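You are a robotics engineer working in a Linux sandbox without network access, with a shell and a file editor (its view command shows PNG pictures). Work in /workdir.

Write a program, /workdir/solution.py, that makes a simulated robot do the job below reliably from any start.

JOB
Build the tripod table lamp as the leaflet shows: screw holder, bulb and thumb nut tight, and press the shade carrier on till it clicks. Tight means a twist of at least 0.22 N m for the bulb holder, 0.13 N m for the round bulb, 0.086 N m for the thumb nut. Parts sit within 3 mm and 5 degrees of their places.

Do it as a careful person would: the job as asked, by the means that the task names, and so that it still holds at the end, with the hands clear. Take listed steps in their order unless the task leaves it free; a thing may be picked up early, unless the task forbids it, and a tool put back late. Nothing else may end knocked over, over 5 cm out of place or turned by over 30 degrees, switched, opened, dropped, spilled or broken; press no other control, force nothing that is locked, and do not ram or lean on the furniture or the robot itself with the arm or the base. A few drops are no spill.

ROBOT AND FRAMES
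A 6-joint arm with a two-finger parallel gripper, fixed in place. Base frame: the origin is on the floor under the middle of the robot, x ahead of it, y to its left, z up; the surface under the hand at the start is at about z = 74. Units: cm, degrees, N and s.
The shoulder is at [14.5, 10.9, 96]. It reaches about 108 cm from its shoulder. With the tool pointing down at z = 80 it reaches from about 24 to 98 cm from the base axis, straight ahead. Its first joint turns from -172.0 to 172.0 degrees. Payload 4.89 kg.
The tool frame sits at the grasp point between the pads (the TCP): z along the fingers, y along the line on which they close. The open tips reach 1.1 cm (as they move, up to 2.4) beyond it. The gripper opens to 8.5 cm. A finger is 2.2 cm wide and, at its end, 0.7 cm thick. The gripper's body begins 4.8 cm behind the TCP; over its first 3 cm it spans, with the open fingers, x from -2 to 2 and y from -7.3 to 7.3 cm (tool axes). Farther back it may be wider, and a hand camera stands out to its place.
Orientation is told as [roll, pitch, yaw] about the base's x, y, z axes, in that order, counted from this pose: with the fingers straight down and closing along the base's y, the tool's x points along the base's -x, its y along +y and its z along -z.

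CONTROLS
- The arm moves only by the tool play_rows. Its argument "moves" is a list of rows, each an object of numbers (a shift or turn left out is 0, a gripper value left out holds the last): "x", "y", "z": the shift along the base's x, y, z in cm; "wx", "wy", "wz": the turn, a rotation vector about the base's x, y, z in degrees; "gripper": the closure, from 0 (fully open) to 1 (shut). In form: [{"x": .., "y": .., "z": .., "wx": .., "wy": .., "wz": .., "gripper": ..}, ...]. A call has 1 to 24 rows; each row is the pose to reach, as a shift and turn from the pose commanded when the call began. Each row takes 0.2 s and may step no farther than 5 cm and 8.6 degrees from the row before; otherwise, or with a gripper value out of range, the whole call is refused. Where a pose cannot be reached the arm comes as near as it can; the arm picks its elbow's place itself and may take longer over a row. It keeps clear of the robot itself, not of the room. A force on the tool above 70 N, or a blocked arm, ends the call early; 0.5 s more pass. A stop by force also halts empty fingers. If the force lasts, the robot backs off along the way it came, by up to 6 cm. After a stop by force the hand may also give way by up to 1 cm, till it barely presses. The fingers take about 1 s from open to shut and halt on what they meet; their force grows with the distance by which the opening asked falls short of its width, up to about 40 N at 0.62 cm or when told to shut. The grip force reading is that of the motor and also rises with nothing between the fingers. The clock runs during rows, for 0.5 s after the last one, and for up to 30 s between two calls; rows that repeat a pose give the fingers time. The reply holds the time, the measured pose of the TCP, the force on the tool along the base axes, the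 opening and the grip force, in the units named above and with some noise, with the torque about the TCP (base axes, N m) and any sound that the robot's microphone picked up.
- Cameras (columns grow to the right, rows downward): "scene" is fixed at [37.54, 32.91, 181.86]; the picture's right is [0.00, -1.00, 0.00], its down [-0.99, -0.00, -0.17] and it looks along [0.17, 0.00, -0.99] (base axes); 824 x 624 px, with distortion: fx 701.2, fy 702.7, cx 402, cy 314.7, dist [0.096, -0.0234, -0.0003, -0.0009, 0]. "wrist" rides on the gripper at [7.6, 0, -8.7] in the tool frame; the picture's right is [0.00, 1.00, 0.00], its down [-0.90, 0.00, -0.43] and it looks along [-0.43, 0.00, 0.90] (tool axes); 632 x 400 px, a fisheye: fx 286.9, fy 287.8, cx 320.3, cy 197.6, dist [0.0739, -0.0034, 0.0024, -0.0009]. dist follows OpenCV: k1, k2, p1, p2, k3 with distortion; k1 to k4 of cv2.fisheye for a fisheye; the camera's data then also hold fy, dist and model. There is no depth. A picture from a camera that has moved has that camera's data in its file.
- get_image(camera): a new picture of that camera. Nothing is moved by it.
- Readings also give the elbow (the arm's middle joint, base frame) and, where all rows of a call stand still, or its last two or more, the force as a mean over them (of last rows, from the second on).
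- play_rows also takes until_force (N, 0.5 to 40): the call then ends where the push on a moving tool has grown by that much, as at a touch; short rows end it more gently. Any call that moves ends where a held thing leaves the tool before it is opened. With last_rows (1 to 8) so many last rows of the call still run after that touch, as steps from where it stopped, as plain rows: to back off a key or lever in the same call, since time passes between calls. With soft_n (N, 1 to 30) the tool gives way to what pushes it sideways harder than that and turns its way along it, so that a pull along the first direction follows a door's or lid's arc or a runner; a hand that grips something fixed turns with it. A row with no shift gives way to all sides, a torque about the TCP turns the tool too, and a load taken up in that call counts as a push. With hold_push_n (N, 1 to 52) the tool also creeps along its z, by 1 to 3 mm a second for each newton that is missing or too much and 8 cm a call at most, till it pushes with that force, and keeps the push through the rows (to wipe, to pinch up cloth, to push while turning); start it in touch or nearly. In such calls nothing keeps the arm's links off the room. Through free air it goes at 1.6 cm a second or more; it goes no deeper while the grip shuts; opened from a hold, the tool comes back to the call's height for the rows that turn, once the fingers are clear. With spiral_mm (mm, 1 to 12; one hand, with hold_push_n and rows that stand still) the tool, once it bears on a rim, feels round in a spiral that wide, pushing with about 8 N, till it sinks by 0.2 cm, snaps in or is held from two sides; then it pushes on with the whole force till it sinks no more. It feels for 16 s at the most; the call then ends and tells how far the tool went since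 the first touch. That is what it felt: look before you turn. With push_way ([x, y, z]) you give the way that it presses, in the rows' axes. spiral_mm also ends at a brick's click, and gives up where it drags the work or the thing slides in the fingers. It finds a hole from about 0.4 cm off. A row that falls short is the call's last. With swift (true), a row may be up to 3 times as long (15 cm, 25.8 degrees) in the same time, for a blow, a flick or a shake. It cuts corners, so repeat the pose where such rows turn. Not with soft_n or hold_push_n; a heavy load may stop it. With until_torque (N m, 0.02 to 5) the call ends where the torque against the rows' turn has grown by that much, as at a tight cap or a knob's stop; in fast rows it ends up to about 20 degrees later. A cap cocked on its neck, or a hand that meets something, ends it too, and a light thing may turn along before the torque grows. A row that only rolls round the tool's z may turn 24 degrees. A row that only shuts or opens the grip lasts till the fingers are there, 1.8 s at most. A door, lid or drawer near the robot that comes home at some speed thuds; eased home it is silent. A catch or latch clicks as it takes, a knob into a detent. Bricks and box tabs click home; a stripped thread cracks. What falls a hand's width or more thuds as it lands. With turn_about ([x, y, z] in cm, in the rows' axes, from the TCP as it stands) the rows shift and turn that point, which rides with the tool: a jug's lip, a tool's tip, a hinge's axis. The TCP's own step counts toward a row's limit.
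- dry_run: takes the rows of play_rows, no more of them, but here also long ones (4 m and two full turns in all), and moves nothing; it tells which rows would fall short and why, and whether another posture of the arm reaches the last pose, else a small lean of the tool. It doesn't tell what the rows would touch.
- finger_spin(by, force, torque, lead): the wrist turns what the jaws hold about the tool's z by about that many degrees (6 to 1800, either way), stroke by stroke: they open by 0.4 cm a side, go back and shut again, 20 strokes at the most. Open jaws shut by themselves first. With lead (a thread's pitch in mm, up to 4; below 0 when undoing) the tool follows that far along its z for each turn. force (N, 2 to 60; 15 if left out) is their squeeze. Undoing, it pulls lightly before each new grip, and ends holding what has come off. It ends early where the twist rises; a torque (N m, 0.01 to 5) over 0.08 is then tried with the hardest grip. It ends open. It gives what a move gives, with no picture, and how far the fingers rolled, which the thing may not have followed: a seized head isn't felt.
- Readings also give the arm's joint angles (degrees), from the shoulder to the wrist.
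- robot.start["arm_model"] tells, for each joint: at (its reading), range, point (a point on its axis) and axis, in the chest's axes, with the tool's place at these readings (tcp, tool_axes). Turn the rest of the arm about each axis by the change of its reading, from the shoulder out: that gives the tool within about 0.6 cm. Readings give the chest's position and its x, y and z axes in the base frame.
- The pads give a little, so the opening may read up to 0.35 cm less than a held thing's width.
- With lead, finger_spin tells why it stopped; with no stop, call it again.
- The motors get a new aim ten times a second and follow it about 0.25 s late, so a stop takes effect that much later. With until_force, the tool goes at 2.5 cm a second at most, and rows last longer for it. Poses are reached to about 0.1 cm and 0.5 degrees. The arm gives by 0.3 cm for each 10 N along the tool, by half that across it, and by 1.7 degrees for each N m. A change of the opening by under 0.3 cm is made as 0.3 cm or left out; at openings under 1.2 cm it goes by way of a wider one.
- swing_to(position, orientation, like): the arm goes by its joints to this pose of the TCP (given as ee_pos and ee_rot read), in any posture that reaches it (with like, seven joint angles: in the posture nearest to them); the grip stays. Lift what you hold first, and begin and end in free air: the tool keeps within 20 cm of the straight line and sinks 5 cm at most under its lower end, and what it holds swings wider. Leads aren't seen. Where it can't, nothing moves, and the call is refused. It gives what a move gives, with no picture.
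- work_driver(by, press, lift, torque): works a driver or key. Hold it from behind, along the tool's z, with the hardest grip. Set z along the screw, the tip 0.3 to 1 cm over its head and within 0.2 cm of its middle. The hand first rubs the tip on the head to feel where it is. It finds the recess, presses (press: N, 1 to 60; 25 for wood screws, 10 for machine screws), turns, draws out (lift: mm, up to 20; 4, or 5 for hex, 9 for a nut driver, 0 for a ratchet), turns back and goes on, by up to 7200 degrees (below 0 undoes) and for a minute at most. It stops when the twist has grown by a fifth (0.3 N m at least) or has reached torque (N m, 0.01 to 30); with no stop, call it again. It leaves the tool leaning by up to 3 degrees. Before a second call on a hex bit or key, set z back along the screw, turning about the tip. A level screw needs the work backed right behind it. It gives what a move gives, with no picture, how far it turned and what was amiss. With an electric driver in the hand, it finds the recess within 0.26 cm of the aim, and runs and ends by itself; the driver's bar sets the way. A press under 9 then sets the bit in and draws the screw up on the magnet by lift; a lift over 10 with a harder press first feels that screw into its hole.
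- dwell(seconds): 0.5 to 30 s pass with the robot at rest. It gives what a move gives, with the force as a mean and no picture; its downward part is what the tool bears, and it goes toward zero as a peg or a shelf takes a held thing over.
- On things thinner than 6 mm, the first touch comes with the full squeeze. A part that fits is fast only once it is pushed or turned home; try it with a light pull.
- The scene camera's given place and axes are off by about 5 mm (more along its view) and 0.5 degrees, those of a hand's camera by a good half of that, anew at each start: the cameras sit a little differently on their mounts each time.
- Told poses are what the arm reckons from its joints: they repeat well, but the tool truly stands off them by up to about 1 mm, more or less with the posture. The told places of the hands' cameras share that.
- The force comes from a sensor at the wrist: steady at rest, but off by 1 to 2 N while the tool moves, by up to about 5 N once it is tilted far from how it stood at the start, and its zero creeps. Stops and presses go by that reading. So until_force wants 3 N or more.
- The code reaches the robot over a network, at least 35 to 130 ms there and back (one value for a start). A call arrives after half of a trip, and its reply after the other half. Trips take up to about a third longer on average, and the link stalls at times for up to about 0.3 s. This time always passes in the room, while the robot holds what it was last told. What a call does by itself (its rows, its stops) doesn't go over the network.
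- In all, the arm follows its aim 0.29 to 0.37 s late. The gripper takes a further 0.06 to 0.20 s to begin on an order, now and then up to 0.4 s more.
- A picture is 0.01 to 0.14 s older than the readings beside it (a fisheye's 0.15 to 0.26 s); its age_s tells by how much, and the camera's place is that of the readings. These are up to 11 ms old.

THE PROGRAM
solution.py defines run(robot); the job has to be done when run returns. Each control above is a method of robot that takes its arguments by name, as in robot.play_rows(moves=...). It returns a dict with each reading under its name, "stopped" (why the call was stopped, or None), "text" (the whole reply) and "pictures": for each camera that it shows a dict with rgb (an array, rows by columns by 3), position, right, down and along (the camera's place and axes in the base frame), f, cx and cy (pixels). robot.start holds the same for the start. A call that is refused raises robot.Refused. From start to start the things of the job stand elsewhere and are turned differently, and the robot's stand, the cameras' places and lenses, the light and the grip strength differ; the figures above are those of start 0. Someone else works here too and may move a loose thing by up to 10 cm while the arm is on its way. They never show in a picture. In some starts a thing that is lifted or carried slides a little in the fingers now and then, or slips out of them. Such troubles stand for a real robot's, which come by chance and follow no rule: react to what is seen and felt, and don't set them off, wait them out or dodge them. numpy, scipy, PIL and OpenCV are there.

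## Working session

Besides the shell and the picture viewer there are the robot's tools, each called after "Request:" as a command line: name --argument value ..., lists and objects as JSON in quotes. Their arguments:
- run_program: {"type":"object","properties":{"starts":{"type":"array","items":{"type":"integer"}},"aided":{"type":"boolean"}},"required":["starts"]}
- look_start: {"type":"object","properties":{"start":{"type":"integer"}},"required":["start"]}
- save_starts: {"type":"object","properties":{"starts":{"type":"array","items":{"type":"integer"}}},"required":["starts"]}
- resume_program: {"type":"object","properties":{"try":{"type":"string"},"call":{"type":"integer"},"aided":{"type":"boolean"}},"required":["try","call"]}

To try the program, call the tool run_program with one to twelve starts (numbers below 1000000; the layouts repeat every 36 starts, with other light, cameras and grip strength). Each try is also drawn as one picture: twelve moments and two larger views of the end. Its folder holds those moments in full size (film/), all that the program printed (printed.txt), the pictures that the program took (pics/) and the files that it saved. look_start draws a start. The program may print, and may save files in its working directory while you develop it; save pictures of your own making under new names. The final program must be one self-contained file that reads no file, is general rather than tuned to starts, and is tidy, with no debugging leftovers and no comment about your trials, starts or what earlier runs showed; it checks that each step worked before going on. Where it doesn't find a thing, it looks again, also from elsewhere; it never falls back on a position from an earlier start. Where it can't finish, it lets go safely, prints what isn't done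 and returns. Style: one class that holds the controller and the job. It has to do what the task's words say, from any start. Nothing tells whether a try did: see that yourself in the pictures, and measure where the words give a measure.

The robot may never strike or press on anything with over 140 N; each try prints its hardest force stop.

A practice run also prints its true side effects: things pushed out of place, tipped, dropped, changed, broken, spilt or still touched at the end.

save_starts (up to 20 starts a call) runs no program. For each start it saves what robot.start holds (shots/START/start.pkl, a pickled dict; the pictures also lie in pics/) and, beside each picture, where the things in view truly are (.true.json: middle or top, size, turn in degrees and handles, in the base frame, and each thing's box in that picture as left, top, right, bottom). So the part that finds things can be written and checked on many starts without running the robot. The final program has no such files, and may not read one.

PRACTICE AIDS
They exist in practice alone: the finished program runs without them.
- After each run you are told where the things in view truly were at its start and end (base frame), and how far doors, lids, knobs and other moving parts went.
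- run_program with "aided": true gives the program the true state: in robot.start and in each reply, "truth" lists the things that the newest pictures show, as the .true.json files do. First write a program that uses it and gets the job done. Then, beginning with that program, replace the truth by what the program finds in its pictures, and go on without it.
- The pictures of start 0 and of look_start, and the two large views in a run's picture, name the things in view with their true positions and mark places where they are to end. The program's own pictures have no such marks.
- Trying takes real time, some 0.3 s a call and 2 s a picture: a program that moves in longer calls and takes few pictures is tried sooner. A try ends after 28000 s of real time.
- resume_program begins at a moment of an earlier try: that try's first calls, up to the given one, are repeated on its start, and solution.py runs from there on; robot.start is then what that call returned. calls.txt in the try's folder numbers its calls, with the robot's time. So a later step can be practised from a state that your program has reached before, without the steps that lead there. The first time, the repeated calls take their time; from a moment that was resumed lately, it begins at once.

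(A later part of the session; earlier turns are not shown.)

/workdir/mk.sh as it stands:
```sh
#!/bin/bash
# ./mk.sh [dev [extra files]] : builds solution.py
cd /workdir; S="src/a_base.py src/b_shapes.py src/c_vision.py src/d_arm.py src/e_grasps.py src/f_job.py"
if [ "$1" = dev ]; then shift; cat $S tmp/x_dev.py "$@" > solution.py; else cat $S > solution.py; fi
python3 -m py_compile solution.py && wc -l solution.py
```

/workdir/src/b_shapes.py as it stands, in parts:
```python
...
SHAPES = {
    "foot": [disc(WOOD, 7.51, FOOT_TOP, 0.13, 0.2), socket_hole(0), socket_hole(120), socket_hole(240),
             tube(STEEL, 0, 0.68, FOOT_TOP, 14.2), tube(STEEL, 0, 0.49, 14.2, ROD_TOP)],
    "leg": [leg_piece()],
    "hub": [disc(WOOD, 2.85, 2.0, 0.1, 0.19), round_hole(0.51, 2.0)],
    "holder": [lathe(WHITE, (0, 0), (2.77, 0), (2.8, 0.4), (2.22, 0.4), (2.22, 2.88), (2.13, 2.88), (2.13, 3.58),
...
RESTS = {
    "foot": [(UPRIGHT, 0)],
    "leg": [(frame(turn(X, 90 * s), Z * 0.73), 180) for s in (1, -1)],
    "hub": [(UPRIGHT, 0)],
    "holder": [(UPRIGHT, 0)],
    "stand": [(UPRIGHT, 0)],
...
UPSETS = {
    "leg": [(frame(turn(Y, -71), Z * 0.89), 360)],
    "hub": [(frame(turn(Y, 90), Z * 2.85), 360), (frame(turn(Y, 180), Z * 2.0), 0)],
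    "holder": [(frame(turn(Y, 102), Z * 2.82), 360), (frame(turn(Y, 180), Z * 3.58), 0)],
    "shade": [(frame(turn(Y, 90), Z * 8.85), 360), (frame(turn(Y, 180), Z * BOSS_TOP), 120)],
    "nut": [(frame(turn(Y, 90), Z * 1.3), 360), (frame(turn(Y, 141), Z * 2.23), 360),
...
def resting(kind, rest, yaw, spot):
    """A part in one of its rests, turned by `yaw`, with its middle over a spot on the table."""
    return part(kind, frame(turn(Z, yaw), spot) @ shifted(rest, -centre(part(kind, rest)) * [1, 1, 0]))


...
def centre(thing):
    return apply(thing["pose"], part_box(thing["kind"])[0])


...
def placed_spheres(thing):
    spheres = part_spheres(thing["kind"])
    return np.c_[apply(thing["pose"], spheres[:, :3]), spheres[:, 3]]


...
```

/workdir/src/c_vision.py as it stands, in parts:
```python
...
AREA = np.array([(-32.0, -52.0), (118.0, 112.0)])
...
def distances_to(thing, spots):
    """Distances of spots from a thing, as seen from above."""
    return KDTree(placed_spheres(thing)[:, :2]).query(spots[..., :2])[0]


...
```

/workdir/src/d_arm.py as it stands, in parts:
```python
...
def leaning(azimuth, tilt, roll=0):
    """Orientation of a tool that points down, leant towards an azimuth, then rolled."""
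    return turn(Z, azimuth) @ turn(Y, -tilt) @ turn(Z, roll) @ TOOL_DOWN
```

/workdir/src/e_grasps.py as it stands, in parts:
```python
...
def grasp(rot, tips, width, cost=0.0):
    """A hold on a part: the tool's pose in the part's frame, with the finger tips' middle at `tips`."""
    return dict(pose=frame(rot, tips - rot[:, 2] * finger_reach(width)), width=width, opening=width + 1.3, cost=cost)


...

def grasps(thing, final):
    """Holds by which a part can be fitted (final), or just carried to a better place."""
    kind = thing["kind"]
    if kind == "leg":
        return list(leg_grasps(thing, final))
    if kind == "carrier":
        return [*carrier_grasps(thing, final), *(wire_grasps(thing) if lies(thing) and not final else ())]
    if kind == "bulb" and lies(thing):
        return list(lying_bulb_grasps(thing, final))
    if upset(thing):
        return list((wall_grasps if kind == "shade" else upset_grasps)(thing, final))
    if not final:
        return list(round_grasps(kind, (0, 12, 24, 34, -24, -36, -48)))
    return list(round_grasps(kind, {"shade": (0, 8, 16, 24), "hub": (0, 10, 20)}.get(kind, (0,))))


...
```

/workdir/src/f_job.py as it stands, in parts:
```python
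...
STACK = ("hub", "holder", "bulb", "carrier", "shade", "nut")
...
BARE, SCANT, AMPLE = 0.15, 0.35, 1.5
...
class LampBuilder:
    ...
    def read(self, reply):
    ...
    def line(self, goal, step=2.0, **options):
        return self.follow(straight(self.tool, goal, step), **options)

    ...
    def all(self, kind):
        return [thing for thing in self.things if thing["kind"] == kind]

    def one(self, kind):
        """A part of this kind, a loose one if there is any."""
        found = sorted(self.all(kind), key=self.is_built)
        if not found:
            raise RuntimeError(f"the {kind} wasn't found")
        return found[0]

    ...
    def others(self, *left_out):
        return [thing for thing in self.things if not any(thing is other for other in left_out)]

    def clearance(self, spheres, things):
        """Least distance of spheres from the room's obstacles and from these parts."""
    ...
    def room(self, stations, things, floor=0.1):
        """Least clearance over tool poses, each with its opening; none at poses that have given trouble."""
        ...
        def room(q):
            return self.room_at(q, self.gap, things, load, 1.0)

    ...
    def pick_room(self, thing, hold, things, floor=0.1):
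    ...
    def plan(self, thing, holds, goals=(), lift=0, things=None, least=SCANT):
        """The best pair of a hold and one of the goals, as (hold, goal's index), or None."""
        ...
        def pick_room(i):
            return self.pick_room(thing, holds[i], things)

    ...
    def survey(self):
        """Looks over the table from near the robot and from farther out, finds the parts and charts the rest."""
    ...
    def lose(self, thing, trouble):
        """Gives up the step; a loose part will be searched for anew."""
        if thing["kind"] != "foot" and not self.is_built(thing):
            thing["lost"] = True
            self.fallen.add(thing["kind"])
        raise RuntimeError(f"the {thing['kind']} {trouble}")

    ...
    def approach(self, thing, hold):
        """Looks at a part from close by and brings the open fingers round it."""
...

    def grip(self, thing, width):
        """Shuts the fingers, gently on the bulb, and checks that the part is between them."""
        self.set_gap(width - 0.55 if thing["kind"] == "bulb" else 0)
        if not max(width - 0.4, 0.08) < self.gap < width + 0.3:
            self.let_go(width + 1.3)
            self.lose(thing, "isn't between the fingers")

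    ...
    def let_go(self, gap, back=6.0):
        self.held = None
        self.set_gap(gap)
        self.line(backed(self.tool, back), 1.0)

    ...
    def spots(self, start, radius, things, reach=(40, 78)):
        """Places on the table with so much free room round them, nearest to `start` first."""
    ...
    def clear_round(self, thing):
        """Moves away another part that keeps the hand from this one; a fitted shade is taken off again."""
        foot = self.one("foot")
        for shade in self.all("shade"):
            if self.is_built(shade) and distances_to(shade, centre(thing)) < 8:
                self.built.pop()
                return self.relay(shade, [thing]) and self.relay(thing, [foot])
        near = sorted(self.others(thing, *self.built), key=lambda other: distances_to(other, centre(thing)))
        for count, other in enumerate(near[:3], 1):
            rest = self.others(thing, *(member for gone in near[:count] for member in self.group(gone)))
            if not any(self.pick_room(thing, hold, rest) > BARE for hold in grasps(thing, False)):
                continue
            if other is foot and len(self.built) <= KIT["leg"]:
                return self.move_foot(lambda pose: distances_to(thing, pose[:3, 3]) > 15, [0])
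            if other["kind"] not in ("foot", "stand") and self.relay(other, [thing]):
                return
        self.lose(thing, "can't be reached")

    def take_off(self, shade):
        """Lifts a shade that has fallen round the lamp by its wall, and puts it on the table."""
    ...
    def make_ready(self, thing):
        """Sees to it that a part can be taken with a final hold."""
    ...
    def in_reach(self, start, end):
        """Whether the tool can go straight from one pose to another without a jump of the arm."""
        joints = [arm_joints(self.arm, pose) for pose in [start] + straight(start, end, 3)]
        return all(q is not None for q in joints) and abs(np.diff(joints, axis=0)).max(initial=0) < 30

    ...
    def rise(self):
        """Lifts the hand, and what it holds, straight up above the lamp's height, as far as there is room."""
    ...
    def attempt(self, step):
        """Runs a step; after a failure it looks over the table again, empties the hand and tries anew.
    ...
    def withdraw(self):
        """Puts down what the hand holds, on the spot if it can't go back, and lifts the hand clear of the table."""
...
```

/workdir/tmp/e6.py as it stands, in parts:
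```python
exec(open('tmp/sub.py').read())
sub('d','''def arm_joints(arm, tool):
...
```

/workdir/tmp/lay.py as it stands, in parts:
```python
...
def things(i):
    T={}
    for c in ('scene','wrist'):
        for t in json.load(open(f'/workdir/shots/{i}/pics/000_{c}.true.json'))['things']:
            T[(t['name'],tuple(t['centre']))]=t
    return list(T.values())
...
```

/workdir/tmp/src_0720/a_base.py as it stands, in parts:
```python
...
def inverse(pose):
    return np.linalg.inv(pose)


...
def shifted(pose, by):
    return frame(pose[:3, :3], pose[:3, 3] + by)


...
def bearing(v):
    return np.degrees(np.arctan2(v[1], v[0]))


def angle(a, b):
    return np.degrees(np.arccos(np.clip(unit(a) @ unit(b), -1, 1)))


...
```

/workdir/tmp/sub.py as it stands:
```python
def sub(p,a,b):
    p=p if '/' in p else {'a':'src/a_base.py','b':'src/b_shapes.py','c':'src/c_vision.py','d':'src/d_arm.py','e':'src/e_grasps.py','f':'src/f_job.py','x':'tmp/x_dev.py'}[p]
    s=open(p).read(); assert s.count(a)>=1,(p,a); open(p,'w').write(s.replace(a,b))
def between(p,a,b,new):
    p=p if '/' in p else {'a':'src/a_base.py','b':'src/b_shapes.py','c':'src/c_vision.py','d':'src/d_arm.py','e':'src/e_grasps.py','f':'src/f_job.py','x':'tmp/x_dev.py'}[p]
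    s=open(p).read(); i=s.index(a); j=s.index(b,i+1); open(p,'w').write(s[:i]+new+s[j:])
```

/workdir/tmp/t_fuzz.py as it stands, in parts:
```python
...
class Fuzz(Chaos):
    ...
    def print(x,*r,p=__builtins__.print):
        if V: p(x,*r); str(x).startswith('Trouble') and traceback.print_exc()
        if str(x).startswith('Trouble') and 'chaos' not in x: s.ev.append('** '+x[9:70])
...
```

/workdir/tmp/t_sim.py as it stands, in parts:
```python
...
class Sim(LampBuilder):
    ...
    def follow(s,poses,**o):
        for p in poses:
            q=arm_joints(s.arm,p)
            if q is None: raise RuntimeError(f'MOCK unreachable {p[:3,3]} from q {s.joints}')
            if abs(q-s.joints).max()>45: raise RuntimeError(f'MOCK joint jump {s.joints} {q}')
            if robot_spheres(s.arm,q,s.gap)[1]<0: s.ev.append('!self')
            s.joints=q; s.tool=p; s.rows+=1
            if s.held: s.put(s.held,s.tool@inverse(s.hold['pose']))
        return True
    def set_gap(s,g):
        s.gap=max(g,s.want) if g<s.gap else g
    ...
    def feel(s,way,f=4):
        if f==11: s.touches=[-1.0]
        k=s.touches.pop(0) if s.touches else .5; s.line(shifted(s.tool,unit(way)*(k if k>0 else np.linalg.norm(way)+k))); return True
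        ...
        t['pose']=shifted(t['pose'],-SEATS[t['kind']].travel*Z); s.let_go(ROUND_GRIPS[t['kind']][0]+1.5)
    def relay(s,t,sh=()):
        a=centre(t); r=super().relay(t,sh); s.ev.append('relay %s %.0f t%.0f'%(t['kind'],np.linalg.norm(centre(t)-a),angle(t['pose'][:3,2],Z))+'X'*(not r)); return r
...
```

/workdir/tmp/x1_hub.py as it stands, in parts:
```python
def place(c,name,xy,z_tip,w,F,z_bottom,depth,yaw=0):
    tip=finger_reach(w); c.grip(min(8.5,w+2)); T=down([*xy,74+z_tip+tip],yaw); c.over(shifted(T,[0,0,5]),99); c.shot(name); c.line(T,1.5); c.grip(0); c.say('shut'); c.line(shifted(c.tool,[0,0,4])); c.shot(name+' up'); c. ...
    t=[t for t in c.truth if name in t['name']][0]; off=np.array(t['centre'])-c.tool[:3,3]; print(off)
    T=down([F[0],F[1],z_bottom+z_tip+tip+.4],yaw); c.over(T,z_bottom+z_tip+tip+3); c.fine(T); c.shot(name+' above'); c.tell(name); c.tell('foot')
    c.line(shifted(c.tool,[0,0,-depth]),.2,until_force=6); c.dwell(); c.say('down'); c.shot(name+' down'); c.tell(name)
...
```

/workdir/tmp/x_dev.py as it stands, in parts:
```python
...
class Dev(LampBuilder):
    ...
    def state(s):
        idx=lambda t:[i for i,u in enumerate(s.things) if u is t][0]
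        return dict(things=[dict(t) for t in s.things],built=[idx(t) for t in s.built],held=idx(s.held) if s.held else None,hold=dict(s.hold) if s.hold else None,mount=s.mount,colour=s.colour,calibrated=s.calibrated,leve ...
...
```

```bash
cd /workdir && tail -16 runs/084_start174/log.txt | cut -c1-170; cat > tmp/t_wall.py <<'E'
exec(open('tmp/t_sim.py').read().split("if __name__")[0])
def load(run,ck):
    s=Sim(30); S=pickle.load(open(f'runs/{run}/{ck}.pkl','rb')); T=pickle.load(open(f'runs/{run}/state.pkl','rb'))
    s.things=S['things']; s.built=[s.things[i] for i in S['built']]; s.field,s.table=S['charted'][0].astype(float),S['charted'][1]; s.arm=T['arm']; s.tool=T['tool']; s.joints=T['joints']; return s
if __name__=='__main__':
  s=load('084_start174','ck_174'); t=s.one('nut'); print(centre(t),t['pose'][:3,2],bearing(t['pose'][:3,2]))
  for y in range(80,62,-1): print(''.join('N' if (x,y)==(-11,72) else '#' if s.field[x-AREA[0][0],y-AREA[0][1],20]<0 else 'o' if s.field[x-AREA[0][0],y-AREA[0][1],1]<0 else '.' for x in range(-22,2)),'  ',''.join('#' if Sim(30).field[x-AREA[0][0],y-AREA[0][1],20]<0 else '.' for x in range(-22,2)) if y%4==0 else '')
  H=grasps(t,False); R=np.array([s.pick_room(t,h,s.others(t)) for h in H]); print(np.sort(R)[-8:])
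E
python3 tmp/t_wall.py
```

```text
[0 1590s] survey
  [60 1713s] refit foot ['15', '17', '14', '16', '9'] OK 0.76 moved [-0.    0.01 -0.02  0.    0.   -0.  ] err [ 0.04 -0.01 -0.05] tilt 0.0/0 yaw -0.1
  [60 1713s] search
     foot [40.04 51.69 82.05] err [ 0.04 -0.01 -0.05] tilt 0.0/0 yaw -0.1
     leg [42.7  49.54 81.55] err [-0.    0.04 -0.05] tilt 0.0/179
     leg [40.59 55.07 81.55] err [-0.01  0.07 -0.05] tilt 0.0/180
     leg [36.85 50.48 81.55] err [-0.05 -0.02 -0.05] tilt 0.0/0
     hub [40.04 51.69 87.95] err [ 0.04 -0.01 -0.05] tilt 0.0/0
     holder [40.04 51.69 90.74] err [ 0.04 -0.01 -0.07] tilt 0.0/0
     bulb [40.04 51.69 94.35] err [ 0.04 -0.01 -0.05] tilt 0.0/0
     carrier [40.04 51.69 95.33] err [-0.06 -0.01 -0.07] tilt 0.0/0
     shade [40.04 51.69 95.21] err [-0.06 -0.01 -0.09] tilt 0.0/0 yaw -0.1
     stand [56.8  43.48 75.  ] 
     nut [-11.03  72.29  75.28] err [-0.03 -0.01 -0.02] tilt 141.3/141
     mount [ 0.15 -0.08  0.47 -0.09  0.07  0.02]
real 62 s cpu 20 s mem 277 MB
[-11.   72.3  75.3] [ 0.6  0.3 -0.8] 27.100473642820106Traceback (most recent call last):
  File "/workdir/tmp/t_wall.py", line 7, in <module>
    for y in range(80,62,-1): print(''.join('N' if (x,y)==(-11,72) else '#' if s.field[x-AREA[0][0],y-AREA[0][1],20]<0 else 'o' if s.field[x-AREA[0][0],y-AREA[0][1],1]<0 else '.' for x in range(-22,2)),'  ',''.join('#' if Sim(30).field[x-AREA[0][0],y-AREA[0][1],20]<0 else '.' for x in range(-22,2)) if y%4==0 else '')
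                                    ~~~~~~~^^^^^^^^^^^^^^^^^^^^^^^^^^^^^^^^^^^^^^^^^^^^^^^^^^^^^^^^^^^^^^^^^^^^^^^^^^^^^^^^^^^^^^^^^^^^^^^^^^^^^^^^^^^^^^^^^^^^^^^^^^^^^^^^^^^^^^^^^^^^^^^^^^^^^^^^^^^^^^
  File "/workdir/tmp/t_wall.py", line 7, in <genexpr>
    for y in range(80,62,-1): print(''.join('N' if (x,y)==(-11,72) else '#' if s.field[x-AREA[0][0],y-AREA[0][1],20]<0 else 'o' if s.field[x-AREA[0][0],y-AREA[0][1],1]<0 else '.' for x in range(-22,2)),'  ',''.join('#' if Sim(30).field[x-AREA[0][0],y-AREA[0][1],20]<0 else '.' for x in range(-22,2)) if y%4==0 else '')
                                                                               ~~~~~~~^^^^^^^^^^^^^^^^^^^^^^^^^^^^^^
IndexError: only integers, slices (`:`), ellipsis (`...`), numpy.newaxis (`None`) and integer or boolean arrays are valid indices
```

```bash
cd /workdir && rm -rf tmp/src_0950 && cp -r src tmp/src_0950 && grep -n "^def leaning" -A6 src/*.py && python3 - <<'E'
exec(open('tmp/sub.py').read())
sub('e','''def grasps(thing, final):''','''def pinches(thing, level):
    """Holds right across a small round part, however it lies, by which it can at least be pulled over the table."""
    pose, middle = thing["pose"], centre(thing)
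    radii, heights = np.vstack([data for piece, _, data in SHAPES[thing["kind"]] if piece == "lathe"]).T
    for azimuth, tilt, flip in itertools.product(range(0, 360, 15), range(0, 61, 10), (0, 180)):
        rot = leaning(azimuth, tilt, flip)
        along = (pose[:3, 3] - middle + np.outer(heights, pose[:3, 2])) @ rot[:, 1]
        across = radii * np.linalg.norm(np.cross(pose[:3, 2], rot[:, 1]))
        low, high = (along - across).min(), (along + across).max()
        tips = middle + (low + high) / 2 * rot[:, 1] + 0.5 * rot[:, 2]
        tips[2] = max(tips[2], level + 0.35 + 1.1 * abs(rot[2, 0]))
        hold = grasp(rot, tips, high - low, (high - low) / 3 + tilt / 60)
        if hold["opening"] < 8.5:
            yield dict(hold, pose=inverse(pose) @ hold["pose"])


def grasps(thing, final):''')
sub('f','''    def grip(self, thing, width):
        """Shuts the fingers, gently on the bulb, and checks that the part is between them."""
        self.set_gap(width - 0.55 if thing["kind"] == "bulb" else 0)
''','''    def shut(self, thing, width):
        """Shuts the fingers on a part, gently on the bulb."""
        self.set_gap(width - 0.55 if thing["kind"] == "bulb" else 0)

    def grip(self, thing, width):
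        """Shuts the fingers and checks that the part is between them."""
        self.shut(thing, width)
''')
sub('f','''        self.lose(thing, "can't be reached")

''','''        self.lose(thing, "had to be pulled clear" if self.drag(thing) else "can't be reached")

    def drag(self, thing):
        """Pulls a small round part over the table to an open place. False if there is no way to."""
        small = thing["kind"] in ("hub", "holder", "bulb", "nut")
        choice = small and self.plan(thing, list(pinches(thing, self.level)), least=BARE)
        if not choice:
            return False
        hold, others, spheres = choice[0], self.others(thing), placed_spheres(thing)
        tool, least = thing["pose"] @ hold["pose"], min(self.clearance(spheres, others) - 0.2, 0)
        for way in self.spots(centre(thing), 8, others)[:150] - centre(thing):
            steps = np.linspace(0 * Z, way, 12)
            if (np.linalg.norm(way) > 4 and self.in_reach(tool, shifted(tool, way))
                    and all(self.clearance(spheres + np.r_[step, 0], others) > least for step in steps)
                    and self.room([(shifted(tool, step), hold["opening"]) for step in steps], others) > 0):
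                self.approach(thing, hold)
                try:
                    self.shut(thing, hold["width"])
                    self.line(shifted(self.tool, 0.4 * Z))
                    self.line(shifted(self.tool, way), 1.0, until_force=8)
                    self.feel(-3.5 * Z)
                finally:
                    self.let_go(hold["opening"])
                return True
        return False

''')
E
cat > tmp/t_wall.py <<'E'
exec(open('tmp/t_sim.py').read().split("if __name__")[0])
def load(run,ck):
    s=Sim(30); S=pickle.load(open(f'runs/{run}/{ck}.pkl','rb')); T=pickle.load(open(f'runs/{run}/state.pkl','rb'))
    s.things=S['things']; s.built=[s.things[i] for i in S['built']]; s.field,s.table=S['charted'][0].astype(float),S['charted'][1]; s.arm=T['arm']; s.tool=T['tool']; s.joints=T['joints']; return s
if __name__=='__main__':
  s=load('084_start174','ck_174'); t=s.one('nut'); A=AREA[0].astype(int)
  for y in range(80,62,-1): print(''.join('N' if (x,y)==(-11,72) else '#' if s.field[x-A[0],y-A[1],20]<0 else 'o' if s.field[x-A[0],y-A[1],1]<0 else '.' for x in range(-22,2)))
  t0=time.time(); c=s.plan(t,list(pinches(t,74)),least=BARE); T=t['pose']@c[0]['pose']; print(time.time()-t0,c[0]['width'],T[:3,2],T[:3,0],s.pick_room(t,c[0],s.others(t)))
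  s.want=c[0]['width']; print(s.drag(t),s.tool[:3,3],time.time()-t0)
E
python3 tmp/t_wall.py
```

```text
src/d_arm.py:158:def leaning(azimuth, tilt, roll=0):
src/d_arm.py-159-    """Orientation of a tool that points down, leant towards an azimuth, then rolled."""
src/d_arm.py-160-    return turn(Z, azimuth) @ turn(Y, -tilt) @ turn(Z, roll) @ TOOL_DOWN
src/d_arm.py-161-
src/d_arm.py-162-
##############..........
#############...........
############............
###########.............
##########..............
#########...............
########................
#######.................
######.....N............
#####...................
####....................
####....................
####....................
###.....................
###.....................
###.....................
###.....................
###.....................
0.19304227828979492 2.8659166214996876 [-0.2  0.4 -0.9] [ 0.4 -0.8 -0.5] 1.7730891140265834
True [-4.1 66.6 82.1] 0.46427321434020996
```

```bash
cd /workdir && python3 - <<'E'
s=open('tmp/x_174.py').read()
s+="    d.skip=0; print(d.attempt(functools.partial(d.fit,'nut'))); d.withdraw()\ntraced('drag')\n"
open('tmp/x_174.py','w').write(s)
E
./mk.sh dev tmp/x_174.py
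```

```text
2488 solution.py
```

Request:
resume_program --try "083_start174" --call 763 --aided true

```text
start 174: the program ran to its end; ended at 2253 s after 316 calls; force stops 0; side effects: none; picture: runs/085_start174/film.png
truly, at the start (base frame, cm): lamp foot middle [40.0, 51.5, 82.1], turned 16.0 degrees; lamp leg middle [55.5, 66.1, 74.7], turned -45.0 degrees; lamp leg middle [62.2, 62.5, 74.7], turned -45.0 degrees; lamp leg middle [71.3, 57.3, 74.7], turned -48.0 degrees; lamp hub middle [52.5, 74.5, 75.0], turned -34.0 degrees; drum shade middle [31.8, 87.8, 79.3], turned 37.0 degrees; bulb holder middle [42.6, 72.4, 75.8], turned 114.0 degrees; round bulb middle [61.1, 47.6, 75.5], turned -134.0 degrees; shade carrier middle [18.8, 68.1, 75.8], turned 78.0 degrees; thumb nut middle [2.2, 85.1, 75.2], turned 115.0 degrees
truly, at the end (base frame, cm): lamp foot middle [40.1, 51.7, 82.1], turned 50.0 degrees; lamp leg middle [36.9, 50.6, 81.6], turned -160.0 degrees; lamp leg middle [40.7, 55.0, 81.6], turned -100.0 degrees; lamp leg middle [42.6, 49.5, 81.6], turned 142.0 degrees; lamp hub middle [40.0, 51.8, 88.0], turned -62.0 degrees; drum shade middle [40.1, 51.7, 95.3], turned -69.0 degrees; bulb holder middle [40.1, 51.7, 90.8], turned 51.0 degrees; round bulb middle [40.1, 51.7, 94.4], turned -126.0 degrees; shade carrier middle [40.1, 51.7, 95.4], turned -8.0 degrees; thumb nut middle [40.0, 51.8, 101.8], turned 134.0 degrees; bulb stand middle [56.8, 43.4, 75.0], turned -45.0 degrees; block letter middle [60.5, 35.7, 77.4], turned -45.0 degrees
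real 405 s cpu 49 s mem 280 MB
```

```bash
cd /workdir; grep -v "^     [a-z]* \[" runs/085_start174/log.txt | cut -c1-150 | sed -n 4,44p
```

```text
[64 1734s] fit nut
  [64 1734s] relay nut
    [64 1734s] pick nut [-12.  72.  76.] cost 1.30 q [ 86.  45.  89. 140.  72.  72.]
    [70 1755s] refit nut ['19'] OK 0.63 moved [-0.03 -0.07  0.22  0.24 -0.45 -3.63] err [-0.06 -0.06  0.15] tilt 141.7/141
    [77 1765s] held gap 2.59 F [-0.4, 0.8, -1.5]
    [77 1765s] set_down
  [88 1785s] relay nut
    [88 1785s] pick nut [-5. 65. 75.] cost 0.65 q [80. 61. 54. 72. 72. 18.]
    [91 1791s] refit nut ['22'] OK 0.82 moved [ 0.17  0.19 -0.04  0.25 -0.18  0.28] err [0.01 0.01 0.01] tilt 89.9/90
    [98 1802s] held gap 2.59 F [-1.7, 1.2, -0.2]
    [98 1802s] set_down
  [111 1826s] fit shade
  [111 1826s] insert nut
    [111 1826s] pick nut [-4. 66. 74.] cost 0.00 q [ 87.  40.  95. 135.  90.  -8.]
    [114 1830s] refit nut ['25'] OK 0.91 moved [0.03 0.14 0.   0.   0.   0.  ] err [-0.02 -0.14  0.  ] tilt 0.0/0
    [121 1841s] held gap 2.59 F [-0.8, 0.6, -1.5]
    [125 1848s] refit foot ['26'] OK 0.73 moved [-0.01 -0.01  0.01  0.    0.    0.  ] err [ 0.03 -0.01 -0.07] tilt 0.0/0 yaw -0.2
    [125 1848s] refit shade ['26'] OK 0.93 moved [ 0.02  0.04  0.   -0.22  0.02 -0.  ] err [-0.05  0.05 -0.11] tilt 0.2/0 yaw -0.2
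    [125 1848s] hold nut 26 0.76 -> 0.78 (37) in tool [-0.01  0.02  0.03 -0.    0.01 -0.  ] err [-0.04 -0.07 -0.07] tilt 0.3/0
    [131 1861s] sink 2.07 of 3.31 True z 101.32 calls 3 F [0.0, 0.8, 1.2]
    [134 1863s] refit foot ['27'] OK 0.81 moved [-0.   -0.04  0.01  0.    0.    0.  ] err [ 0.03 -0.05 -0.06] tilt 0.0/0 yaw -0.2
    [134 1863s] refit shade ['27'] OK 0.93 moved [ 0.01  0.02 -0.   -0.01 -0.02  0.01] err [-0.05  0.03 -0.1 ] tilt 0.2/0 yaw -0.2
    [134 1863s] tip rise -0.02 27 0.70 -> 0.73 (38) moved [ 0.04 -0.01 -0.01] err [-0.08 -0.02 -0.09] tilt 0.2/0
    [137 1870s] sink 0.69 of 1.49 True z 101.12 calls 2 F [0.2, 1.6, 0.1]
  [141 1874s] centre [ 0.09 -0.07  0.01  0.    0.    0.  ]
  [141 1874s] screw nut
    [144 2034s] tighten nut
    [298 2208s] line_up nut
True
[314 2248s] withdraw
real 405 s cpu 49 s mem 280 MB
```

```bash
cd /workdir && python3 - <<'E'
s=open('tmp/x_174.py').read()
s=s.replace("    d.skip=0; print(d.attempt(functools.partial(d.fit,'nut'))); d.withdraw()\n","    t=d.one('nut'); print(d.drag(t)); t['lost']=True; d.rise(); d.survey()\n")
open('tmp/x_174.py','w').write(s)
E
./mk.sh dev tmp/x_174.py
```

```text
2488 solution.py
```

Request:
resume_program --try "083_start174" --call 763 --aided true

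```text
start 174: the program ran to its end; ended at 1897 s after 139 calls; force stops 0; side effects: none; picture: runs/086_start174/film.png
truly, at the start (base frame, cm): lamp foot middle [40.0, 51.5, 82.1], turned 16.0 degrees; lamp leg middle [55.5, 66.1, 74.7], turned -45.0 degrees; lamp leg middle [62.2, 62.5, 74.7], turned -45.0 degrees; lamp leg middle [71.3, 57.3, 74.7], turned -48.0 degrees; lamp hub middle [52.5, 74.5, 75.0], turned -34.0 degrees; drum shade middle [31.8, 87.8, 79.3], turned 37.0 degrees; bulb holder middle [42.6, 72.4, 75.8], turned 114.0 degrees; round bulb middle [61.1, 47.6, 75.5], turned -134.0 degrees; shade carrier middle [18.8, 68.1, 75.8], turned 78.0 degrees; thumb nut middle [2.2, 85.1, 75.2], turned 115.0 degrees
truly, at the end (base frame, cm): lamp foot middle [40.0, 51.7, 82.1], turned 51.0 degrees; lamp leg middle [36.9, 50.5, 81.6], turned -159.0 degrees; lamp leg middle [40.6, 55.0, 81.6], turned -99.0 degrees; lamp leg middle [42.7, 49.5, 81.6], turned 142.0 degrees; lamp hub middle [40.0, 51.7, 88.0], turned -59.0 degrees; drum shade middle [40.1, 51.7, 95.3], turned 51.0 degrees; bulb holder middle [40.0, 51.7, 90.8], turned 57.0 degrees; round bulb middle [40.0, 51.7, 94.4], turned -121.0 degrees; shade carrier middle [40.1, 51.7, 95.4], turned 111.0 degrees; thumb nut middle [-5.9, 70.0, 75.3], turned -70.0 degrees
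real 116 s cpu 31 s mem 292 MB
```

```bash
cd /workdir && grep -v "^     \(leg\|hub\|holder\|bulb\|carrier\|shade\|foot\|stand\) \[" runs/086_start174/log.txt | cut -c1-150 | sed -n 4,44p
```

```text
     nut [-11.03  72.3   75.26] err [-0.03 -0.   -0.04] tilt 141.2/141
     mount [ 0.15 -0.09  0.5  -0.09  0.1   0.01]
[64 1734s] drag nut
  [69 1746s] refit nut ['19'] OK 0.93 moved [ 0.09 -0.12  0.07 -0.15  0.29 -1.38] err [ 0.06 -0.15  0.03] tilt 141.6/141
  [79 1763s] sink 0.30 of 3.50 True z 77.07 calls 2 F [-0.2, 0.1, 1.2]
True
[82 1770s] survey
  [126 1863s] refit foot ['30', '29', '20', '28', '21'] OK 0.72 moved [-0.01 -0.03  0.02  0.    0.    0.  ] err [ 0.03 -0.02 -0.06] tilt 0.0/0 yaw -0.
  [126 1863s] refit stand ['27', '28', '21', '29', '20'] OK 0.86 moved [-0.03 -0.07  0.    0.    0.    0.  ] 
  [126 1863s] search
     nut [-5.96 70.04 75.23] err [-0.06  0.04 -0.07] tilt 142.2/141
     mount [ 0.15 -0.09  0.5  -0.09  0.1   0.01]
real 116 s cpu 31 s mem 292 MB
```

```bash
cd /workdir && python3 - <<'E'
s=open('tmp/t_sim.py').read()
if 'def drag' not in s:
    s=s.replace("    def relay(s,t,sh=()):","""    def shut(s,t,w): s.gap=w; s.dragged=(t,s.tool)
    def drag(s,t):
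        s.touches=[.4]; r=super().drag(t); s.touches=[]; s.ev.append('drag %s'%t['kind']+'X'*(not r))
        if r: t['pose']=shifted(t['pose'],(s.at[:3,3]-s.dragged[1][:3,3])*[1,1,0])
        return r
    def let_go(s,*a): s.at=s.tool; super().let_go(*a)
    def relay(s,t,sh=()):""")
    open('tmp/t_sim.py','w').write(s)
E
cat > tmp/t_edge.py <<'E'
# mock: a part dropped close to an obstacle
exec(open('tmp/t_sim.py').read().split("if __name__")[0])
def trial(seed,kind=None):
    s=Sim(seed%36); rng=np.random.default_rng(seed); kind=kind or rng.choice(['nut','nut','hub','holder','bulb','leg','carrier','shade']); t=s.all(kind)[0]
    gone=['leg']*(kind!='leg')+list(STACK[:STACK.index(kind)] if kind!='leg' else [])
    s.things=[u for u in s.things if u['kind'] not in gone]; c=centre(t); E=ndimage.distance_transform_edt(s.table)
    R=RESTS[kind]+UPSETS.get(kind,[])*2
    for _ in range(20000):
        u=resting(kind,R[rng.integers(len(R))][0],rng.uniform(0,360),np.r_[c[:2]+rng.normal(0,14,2),74]); ix=(centre(u)[:2]-AREA[0]).astype(int)
        if (ix<0).any() or (ix>=E.shape).any() or E[tuple(ix)]<1: continue
        g=s.clearance(placed_spheres(u),[])
        if -.2<g<2.5 and s.clearance(placed_spheres(u),s.others(t))>-.2: break
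    else: return
    t['pose']=u['pose']; tag='%d %s t%.0f gap %.1f r %.0f h %.0f'%(seed,kind,angle(t['pose'][:3,2],Z),g,np.linalg.norm((centre(t)-s.arm['base'])[:2]),max(z for z in range(0,45) if z==0 or s.clearance(np.r_[centre(u)[:2],74+z,0][None]+placed_spheres(u)*[1,1,0,0]-np.r_[centre(u)[:2],0,0],[])<2.9)); t0=time.time(); ok=False
    for k in range(3):
        try: s.rise(); s.gap=8.5; s.make_ready(t); ok=True; break
        except RuntimeError as e:
            s.ev.append('** %s'%e)
            if 'pulled' not in str(e): break
    print('OK  ' if ok else 'FAIL',tag,'%.0fs'%(time.time()-t0),'; '.join(s.ev),flush=True)
for a in sys.argv[1:]:
    a=a.split(','); trial(int(a[0]),*a[1:])
E
export OMP_NUM_THREADS=1 OPENBLAS_NUM_THREADS=1; time (seq 1 100 | xargs -P2 -n1 timeout 60 python3 tmp/t_edge.py > tmp/edge.txt 2>&1); grep -c OK tmp/edge.txt; grep OK tmp/edge.txt | grep -c drag; grep -v OK tmp/edge.txt | cut -c1-150; wc -l tmp/edge.txt
```

```text
28
0
FAIL 2 carrier t90 gap 1.8 r 70 h 44 0s ** the holder wasn't found
FAIL 3 carrier t101 gap 1.4 r 90 h 4 0s ** the holder wasn't found
FAIL 1 holder t180 gap 0.2 r 85 h 8 1s relay holder 8 t102; ** the hub wasn't found
FAIL 7 shade t180 gap 0.7 r 93 h 29 1s relay shade 27 t90; ** the carrier wasn't found
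FAIL 6 holder t180 gap 2.0 r 76 h 4 2s !self; !self; !self; !self; !self; !self; !self; !self; !self; !self; !self; relay holder 6 t102; ** the hub wa
FAIL 9 holder t0 gap 1.5 r 89 h 4 0s ** the hub wasn't found
FAIL 10 carrier t101 gap 2.1 r 56 h 8 0s ** the holder wasn't found
FAIL 11 nut t90 gap 1.2 r 80 h 44 0s ** the shade wasn't found
FAIL 13 shade t90 gap 0.6 r 85 h 9 0s ** the carrier wasn't found
FAIL 12 bulb t74 gap 0.4 r 109 h 44 0s relay bulb 0 t74X; drag bulbX; ** the bulb can't be reached
FAIL 15 shade t0 gap -0.0 r 81 h 44 0s ** the carrier wasn't found
FAIL 14 nut t180 gap 0.1 r 86 h 30 1s relay nut 11 t90; ** the shade wasn't found
FAIL 18 shade t90 gap 0.2 r 85 h 30 0s ** the carrier wasn't found
FAIL 20 shade t90 gap 0.1 r 93 h 44 0s ** the carrier wasn't found
FAIL 19 bulb t74 gap 0.9 r 55 h 29 7s ** no free way for the arm
FAIL 22 carrier t90 gap 1.4 r 105 h 44 0s ** the holder wasn't found
FAIL 23 nut t90 gap 0.2 r 91 h 6 1s relay nut 0 t90X; foot 5/0; ** the shade wasn't found
FAIL 24 holder t180 gap 2.4 r 97 h 3 2s relay holder 27 t102; ** the hub wasn't found
FAIL 26 carrier t0 gap 2.5 r 95 h 7 0s ** the holder wasn't found
FAIL 29 shade t0 gap 2.4 r 85 h 0 0s ** the carrier wasn't found
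FAIL 27 nut t141 gap 1.0 r 83 h 29 5s relay nut 20 t141; relay nut 0 t90; ** the shade wasn't found
FAIL 32 shade t180 gap 2.3 r 76 h 0 2s relay shade 5 t90; ** the carrier wasn't found
FAIL 30 nut t90 gap 0.3 r 75 h 44 9s relay nut 22 t90; ** the shade wasn't found
FAIL 33 shade t180 gap 1.3 r 85 h 29 2s relay shade 10 t90; ** the carrier wasn't found
FAIL 35 nut t90 gap -0.1 r 101 h 23 0s relay nut 0 t90X; drag nutX; ** the nut can't be reached
FAIL 36 holder t180 gap 0.9 r 44 h 9 1s relay holder 14 t102; ** the hub wasn't found
FAIL 37 nut t0 gap 0.8 r 95 h 6 0s ** the shade wasn't found
FAIL 38 nut t0 gap 1.0 r 82 h 44 0s ** the shade wasn't found
FAIL 39 shade t90 gap 1.2 r 93 h 29 0s ** the carrier wasn't found
FAIL 34 nut t180 gap 2.2 r 91 h 28 6s relay nut 19 t90; ** the shade wasn't found
FAIL 42 nut t141 gap 0.8 r 85 h 30 1s !self; !self; !self; !self; !self; !self; !self; !self; !self; !self; !self; relay nut 0 t141X; drag nut; ** the
FAIL 43 bulb t74 gap -0.0 r 56 h 29 2s ** no free way for the arm
FAIL 45 shade t0 gap 2.2 r 95 h 44 0s ** the carrier wasn't found
FAIL 47 nut t0 gap 0.3 r 98 h 7 0s ** the shade wasn't found
FAIL 48 nut t141 gap -0.1 r 86 h 44 1s relay nut 0 t141X; drag nut; ** the nut had to be pulled clear; relay nut 2 t90; ** the shade wasn't found
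FAIL 49 nut t0 gap 0.5 r 103 h 10 0s ** the shade wasn't found
FAIL 50 carrier t90 gap 1.6 r 91 h 4 0s ** the holder wasn't found
FAIL 51 holder t180 gap -0.1 r 94 h 44 1s relay holder 0 t180X; drag holderX; ** the holder can't be reached
FAIL 44 leg t71 gap 0.8 r 61 h 10 7s relay leg 0 t71X; relay holder 0 t0; relay leg 0 t71X; relay holder 0 t0; relay leg 0 t71X; relay holder 0 t0; re
FAIL 53 carrier t101 gap 2.1 r 71 h 8 0s ** the holder wasn't found
FAIL 52 shade t90 gap 1.0 r 99 h 29 0s ** the carrier wasn't found
FAIL 55 shade t90 gap -0.0 r 77 h 44 0s ** the carrier wasn't found
FAIL 57 nut t90 gap 0.3 r 67 h 44 1s relay nut 0 t90X; drag nut; ** the nut had to be pulled clear; ** the shade wasn't found
FAIL 59 carrier t90 gap 0.6 r 70 h 44 0s ** the holder wasn't found
FAIL 61 holder t102 gap 0.4 r 76 h 10 0s ** the hub wasn't found
FAIL 62 holder t180 gap 0.9 r 75 h 6 1s relay holder 4 t102; ** the hub wasn't found
FAIL 60 nut t141 gap 1.7 r 99 h 4 2s relay nut 0 t141X; drag nut; ** the nut had to be pulled clear; relay nut 0 t90; ** the shade wasn't found
FAIL 63 holder t180 gap 2.4 r 52 h 8 1s relay holder 5 t102; ** the hub wasn't found
FAIL 66 shade t90 gap 2.1 r 91 h 3 0s ** the carrier wasn't found
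FAIL 65 nut t90 gap 1.0 r 94 h 11 1s relay nut 19 t90; ** the shade wasn't found
FAIL 67 carrier t90 gap 1.2 r 72 h 29 0s ** the holder wasn't found
FAIL 68 holder t0 gap -0.1 r 47 h 11 0s ** the hub wasn't found
FAIL 71 shade t0 gap 1.0 r 80 h 5 0s ** the carrier wasn't found
FAIL 72 shade t90 gap 0.5 r 91 h 28 0s ** the carrier wasn't found
FAIL 73 carrier t101 gap 0.1 r 93 h 44 0s ** the holder wasn't found
FAIL 69 nut t180 gap 2.3 r 89 h 44 3s relay nut 19 t90; ** the shade wasn't found
FAIL 74 nut t180 gap 0.7 r 85 h 44 3s relay nut 13 t90; ** the shade wasn't found
FAIL 77 nut t180 gap 0.8 r 99 h 11 1s relay nut 21 t90; ** the shade wasn't found
FAIL 79 nut t90 gap 2.2 r 84 h 44 0s ** the shade wasn't found
FAIL 80 shade t90 gap 0.2 r 91 h 30 0s ** the carrier wasn't found
FAIL 81 nut t90 gap 1.0 r 100 h 5 0s relay nut 0 t90X; drag nut; ** the nut had to be pulled clear; ** the shade wasn't found
FAIL 84 leg t71 gap -0.1 r 76 h 10 1s relay leg 0 t71X; drag legX; ** the leg can't be reached
FAIL 86 shade t90 gap 2.1 r 91 h 5 0s ** the carrier wasn't found
FAIL 89 carrier t0 gap 2.0 r 84 h 3 0s ** the holder wasn't found
FAIL 93 shade t90 gap 0.8 r 60 h 44 0s ** the carrier wasn't found
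FAIL 94 nut t141 gap 2.2 r 101 h 2 1s relay nut 0 t141X; relay nut 0 t141X; relay nut 0 t141X; relay nut 0 t141X; relay nut 0 t141X; relay nut 0 t141X
FAIL 92 holder t180 gap 1.0 r 79 h 6 2s relay holder 3 t102; ** the hub wasn't found
FAIL 96 carrier t90 gap 1.5 r 73 h 44 0s ** the holder wasn't found
FAIL 95 holder t102 gap 0.7 r 66 h 10 1s relay holder 0 t102X; drag holder; ** the holder had to be pulled clear; ** the hub wasn't found
FAIL 99 shade t180 gap 2.4 r 88 h 0 1s relay shade 26 t90; ** the carrier wasn't found
FAIL 100 carrier t0 gap 1.5 r 84 h 44 0s ** the holder wasn't found
FAIL 97 nut t180 gap 0.7 r 86 h 6 10s relay nut 9 t90; ** the shade wasn't found
100 tmp/edge.txt
real	1m22.154s
user	2m32.150s
sys	0m6.399s
```

```bash
cd /workdir && sed -i "s/    s.things=\[u for u in s.things if u\['kind'\] not in gone\]/    gone=[k for k in gone if k!=SEATS[kind].base]; s.things=[u for u in s.things if u['kind'] not in gone]/" tmp/t_edge.py && export OMP_NUM_THREADS=1 OPENBLAS_NUM_THREADS=1; time (seq 1 200 | xargs -P2 -n1 timeout 60 python3 tmp/t_edge.py > tmp/edge.txt 2>&1); grep -c OK tmp/edge.txt; grep OK tmp/edge.txt | grep -c drag; grep  "FAIL\|self" tmp/edge.txt | sed 's/\(!self; \)\+/!self* /g' | cut -c1-190; wc -l tmp/edge.txt
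```

```text
169
7
OK   6 holder t180 gap 2.0 r 76 h 4 2s !self* relay holder 6 t102; relay holder 1 t0
FAIL 12 bulb t74 gap 0.4 r 109 h 44 0s relay bulb 0 t74X; drag bulbX; ** the bulb can't be reached
FAIL 19 bulb t74 gap 0.9 r 55 h 29 6s ** no free way for the arm
FAIL 22 carrier t90 gap 1.4 r 105 h 44 0s relay carrier 0 t90X; drag carrierX; ** the carrier can't be reached
FAIL 26 carrier t0 gap 2.5 r 95 h 7 0s relay carrier 0 t0X; drag carrierX; ** the carrier can't be reached
FAIL 34 nut t180 gap 0.2 r 61 h 10 2s relay nut 0 t180X; drag nutX; ** the nut can't be reached
FAIL 35 nut t90 gap -0.1 r 101 h 23 0s relay nut 0 t90X; drag nutX; ** the nut can't be reached
OK   40 bulb t74 gap 2.3 r 47 h 8 1s relay bulb 6 t74; !self* !self
OK   42 nut t141 gap 0.8 r 85 h 30 2s !self* relay nut 0 t141X; drag nut; ** the nut had to be pulled clear; relay nut 0 t90; relay nut 0 t0
FAIL 43 bulb t74 gap -0.0 r 56 h 29 2s ** no free way for the arm
FAIL 44 leg t71 gap 0.8 r 61 h 10 7s relay leg 0 t71X; relay holder 0 t0; relay leg 0 t71X; relay holder 0 t0; relay leg 0 t71X; relay holder 0 t0; relay leg 0 t71X; relay holder 0 t0; relay
FAIL 49 nut t0 gap 0.5 r 103 h 10 0s relay nut 0 t0X; drag nutX; ** the nut can't be reached
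FAIL 51 holder t180 gap -0.1 r 94 h 44 1s relay holder 0 t180X; drag holderX; ** the holder can't be reached
FAIL 60 nut t141 gap 1.7 r 99 h 4 1s relay nut 0 t141X; drag nutX; ** the nut can't be reached
FAIL 65 nut t90 gap 1.3 r 90 h 44 0s relay nut 0 t90X; ** the carrier wasn't found
FAIL 69 nut t180 gap 2.3 r 89 h 44 1s relay nut 0 t180X; ** the carrier wasn't found
FAIL 74 nut t180 gap 0.7 r 85 h 44 1s relay nut 0 t180X; ** the carrier wasn't found
FAIL 77 nut t180 gap 0.8 r 99 h 11 1s relay nut 0 t180X; ** the carrier wasn't found
OK   76 bulb t74 gap 1.6 r 46 h 11 1s !self* relay bulb 6 t74
OK   78 leg t90 gap 1.6 r 76 h 9 0s !self* !self
FAIL 84 leg t71 gap -0.1 r 76 h 10 1s relay leg 0 t71X; drag legX; ** the leg can't be reached
FAIL 94 nut t141 gap 2.2 r 101 h 2 1s relay nut 0 t141X; relay nut 0 t141X; relay nut 0 t141X; relay nut 0 t141X; relay nut 0 t141X; relay nut 0 t141X; ** the nut can't be brought to lie rig
FAIL 100 carrier t0 gap 1.5 r 84 h 44 0s relay carrier 0 t0X; drag carrierX; ** the carrier can't be reached
FAIL 105 hub t90 gap 1.1 r 81 h 9 1s relay hub 0 t90X; drag hubX; ** the hub can't be reached
FAIL 108 nut t141 gap 1.4 r 95 h 26 0s relay nut 0 t141X; drag nutX; ** the nut can't be reached
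OK   114 nut t180 gap 2.3 r 72 h 28 6s !self* relay nut 17 t90; relay nut 0 t0
FAIL 117 nut t180 gap 1.4 r 95 h 44 0s relay nut 0 t180X; ** the carrier wasn't found
FAIL 123 nut t90 gap 1.2 r 86 h 44 0s relay nut 0 t90X; drag nutX; ** the nut can't be reached
FAIL 128 leg t71 gap 0.5 r 93 h 29 0s relay leg 0 t71X; drag legX; ** the leg can't be reached
FAIL 132 carrier t0 gap 0.1 r 83 h 44 0s relay carrier 0 t0X; drag carrierX; ** the carrier can't be reached
FAIL 138 leg t90 gap -0.1 r 86 h 10 0s relay leg 0 t90X; drag legX; ** the leg can't be reached
OK   150 bulb t74 gap 1.7 r 76 h 5 0s !self* !self
FAIL 155 nut t141 gap 2.2 r 102 h 4 0s relay nut 0 t141X; drag nutX; ** the nut can't be reached
FAIL 154 hub t90 gap 0.9 r 79 h 9 1s relay hub 0 t90X; drag hubX; ** the hub can't be reached
FAIL 167 carrier t0 gap -0.2 r 85 h 44 0s relay carrier 0 t0X; drag carrierX; ** the carrier can't be reached
FAIL 169 shade t90 gap 0.2 r 104 h 44 0s relay shade 0 t90X; drag shadeX; ** the shade can't be reached
FAIL 172 hub t90 gap 0.6 r 86 h 7 2s relay hub 0 t90X; relay hub 0 t90X; relay hub 0 t90X; relay hub 0 t90X; relay hub 0 t90X; relay hub 0 t90X; ** the hub can't be brought to lie right
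FAIL 180 nut t180 gap 0.5 r 89 h 44 1s relay nut 0 t180X; ** the carrier wasn't found
OK   186 nut t141 gap 0.6 r 88 h 30 15s !self* relay nut 32 t141; relay nut 0 t90; relay nut 0 t0
200 tmp/edge.txt
real	3m8.815s
user	6m1.639s
sys	0m12.139s
```

```bash
cd /workdir && sed -i "s/if robot_spheres(s.arm,q,s.gap)\[1\]<0: s.ev.append('!self')/if robot_spheres(s.arm,q,s.gap)[1]<0: s.ev.append('!self'+(' %.1f %s %s'%(robot_spheres(s.arm,q,s.gap)[1],q.round(),sys._getframe(2).f_code.co_name) if V else ''))/" tmp/t_sim.py; for a in 6 40 78 150; do V=1 python3 tmp/t_edge.py $a | tail -1 | cut -c1-260; done; V=1 python3 tmp/t_edge.py 19 43 | cut -c1-200
```

```text
OK   6 holder t180 gap 2.0 r 76 h 4 2s !self -0.1 [  62.   28.  152.  227.   71. -171.] trial; !self -0.1 [  62.   24.  152.  223.   71. -171.] trial; !self -0.1 [  62.   20.  152.  219.   71. -171.] trial; !self -0.1 [  62.   16.  152.  215.   71. -171.] tria
OK   40 bulb t74 gap 2.3 r 47 h 8 1s relay bulb 6 t74; !self -0.2 [-46.  13. 142. 154.  72.  91.] approach; !self -0.6 [-46.  13. 142. 155.  72.  91.] approach; !self -0.7 [-46.  14. 142. 156.  72.  91.] approach; !self -0.3 [-46.  15. 142. 157.  72.  91.] app
OK   78 leg t90 gap 1.6 r 76 h 9 0s !self -0.1 [  62.   28.  152.  227.   71. -171.] trial; !self -0.1 [  62.   24.  152.  223.   71. -171.] trial; !self -0.1 [  62.   20.  152.  219.   71. -171.] trial; !self -0.1 [  62.   16.  152.  215.   71. -171.] trial; 
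OK   150 bulb t74 gap 1.7 r 76 h 5 0s !self -0.1 [  62.   28.  152.  227.   71. -171.] trial; !self -0.1 [  62.   24.  152.  223.   71. -171.] trial; !self -0.1 [  62.   20.  152.  219.   71. -171.] trial; !self -0.1 [  62.   16.  152.  215.   71. -171.] trial
  pick bulb [ 47.5 -36.6  75.5] tilt 50 room 0.20 [-57.1  49.3 136.1 235.3  87.1  -2.4]
FAIL 19 bulb t74 gap 0.9 r 55 h 29 6s ** no free way for the arm
  pick bulb [ 58.6 -19.   75.5] tilt 24 room 0.30 [-44.4  29.3 125.5 166.4  68.8   6.3]
FAIL 43 bulb t74 gap -0.0 r 56 h 29 2s ** no free way for the arm
```

```bash
cd /workdir && grep -n "^def distances_to" -A8 src/*.py && python3 - <<'E'
exec(open('tmp/sub.py').read())
sub('f','''            if not any(self.pick_room(thing, hold, rest) > BARE for hold in grasps(thing, False)):
                continue
''','''            apart = distances_to(other, placed_spheres(thing)[:, :3]).min() > 8
            if apart or not any(self.pick_room(thing, hold, rest) > BARE for hold in grasps(thing, False)):
                continue
''')
sub('f','distances_to(thing, pose[:3, 3]) > 15','distances_to(thing, pose[:3, 3]) > 16')
E
export OMP_NUM_THREADS=1; python3 tmp/t_edge.py 44 94 172 | cut -c1-200; cat tmp/chaos.sh
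```

```text
src/c_vision.py:411:def distances_to(thing, spots):
src/c_vision.py-412-    """Distances of spots from a thing, as seen from above."""
src/c_vision.py-413-    return KDTree(placed_spheres(thing)[:, :2]).query(spots[..., :2])[0]
src/c_vision.py-414-
src/c_vision.py-415-
src/c_vision.py-416-def lean_back(heights, base):
src/c_vision.py-417-    """Lowers the front of leaflets: tall things that lean away from a long, straight edge facing the robot."""
src/c_vision.py-418-    labels, _ = ndimage.label(pieces_of(heights > 0.5 * TALLEST, 200))
src/c_vision.py-419-    for label in range(1, labels.max() + 1):
FAIL 44 leg t71 gap 0.8 r 61 h 10 0s relay leg 0 t71X; drag legX; ** the leg can't be reached
OK   94 nut t141 gap 2.2 r 101 h 2 3s relay nut 0 t141X; drag nut; ** the nut had to be pulled clear; relay nut 0 t90; relay nut 0 t0
OK   172 hub t90 gap 0.6 r 86 h 7 1s relay hub 0 t90X; drag hub; ** the hub had to be pulled clear; relay hub 2 t0
#!/bin/bash
cd /workdir; export OMP_NUM_THREADS=1 OPENBLAS_NUM_THREADS=1
echo "$@" | tr ' ' '\n' | xargs -P2 -I{} sh -c "timeout ${T:-200} python3 tmp/t_chaos.py {} 2>&1 | tail -1 | grep . || echo {} timeout"
```

```bash
cd /workdir && ./mk.sh && cp solution.py tmp/final_1015.py && awk 'length>120' solution.py | wc -l && python3 -m pyflakes solution.py 2>&1 | head
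```

```text
2358 solution.py
0
python3.13: No module named pyflakes
```

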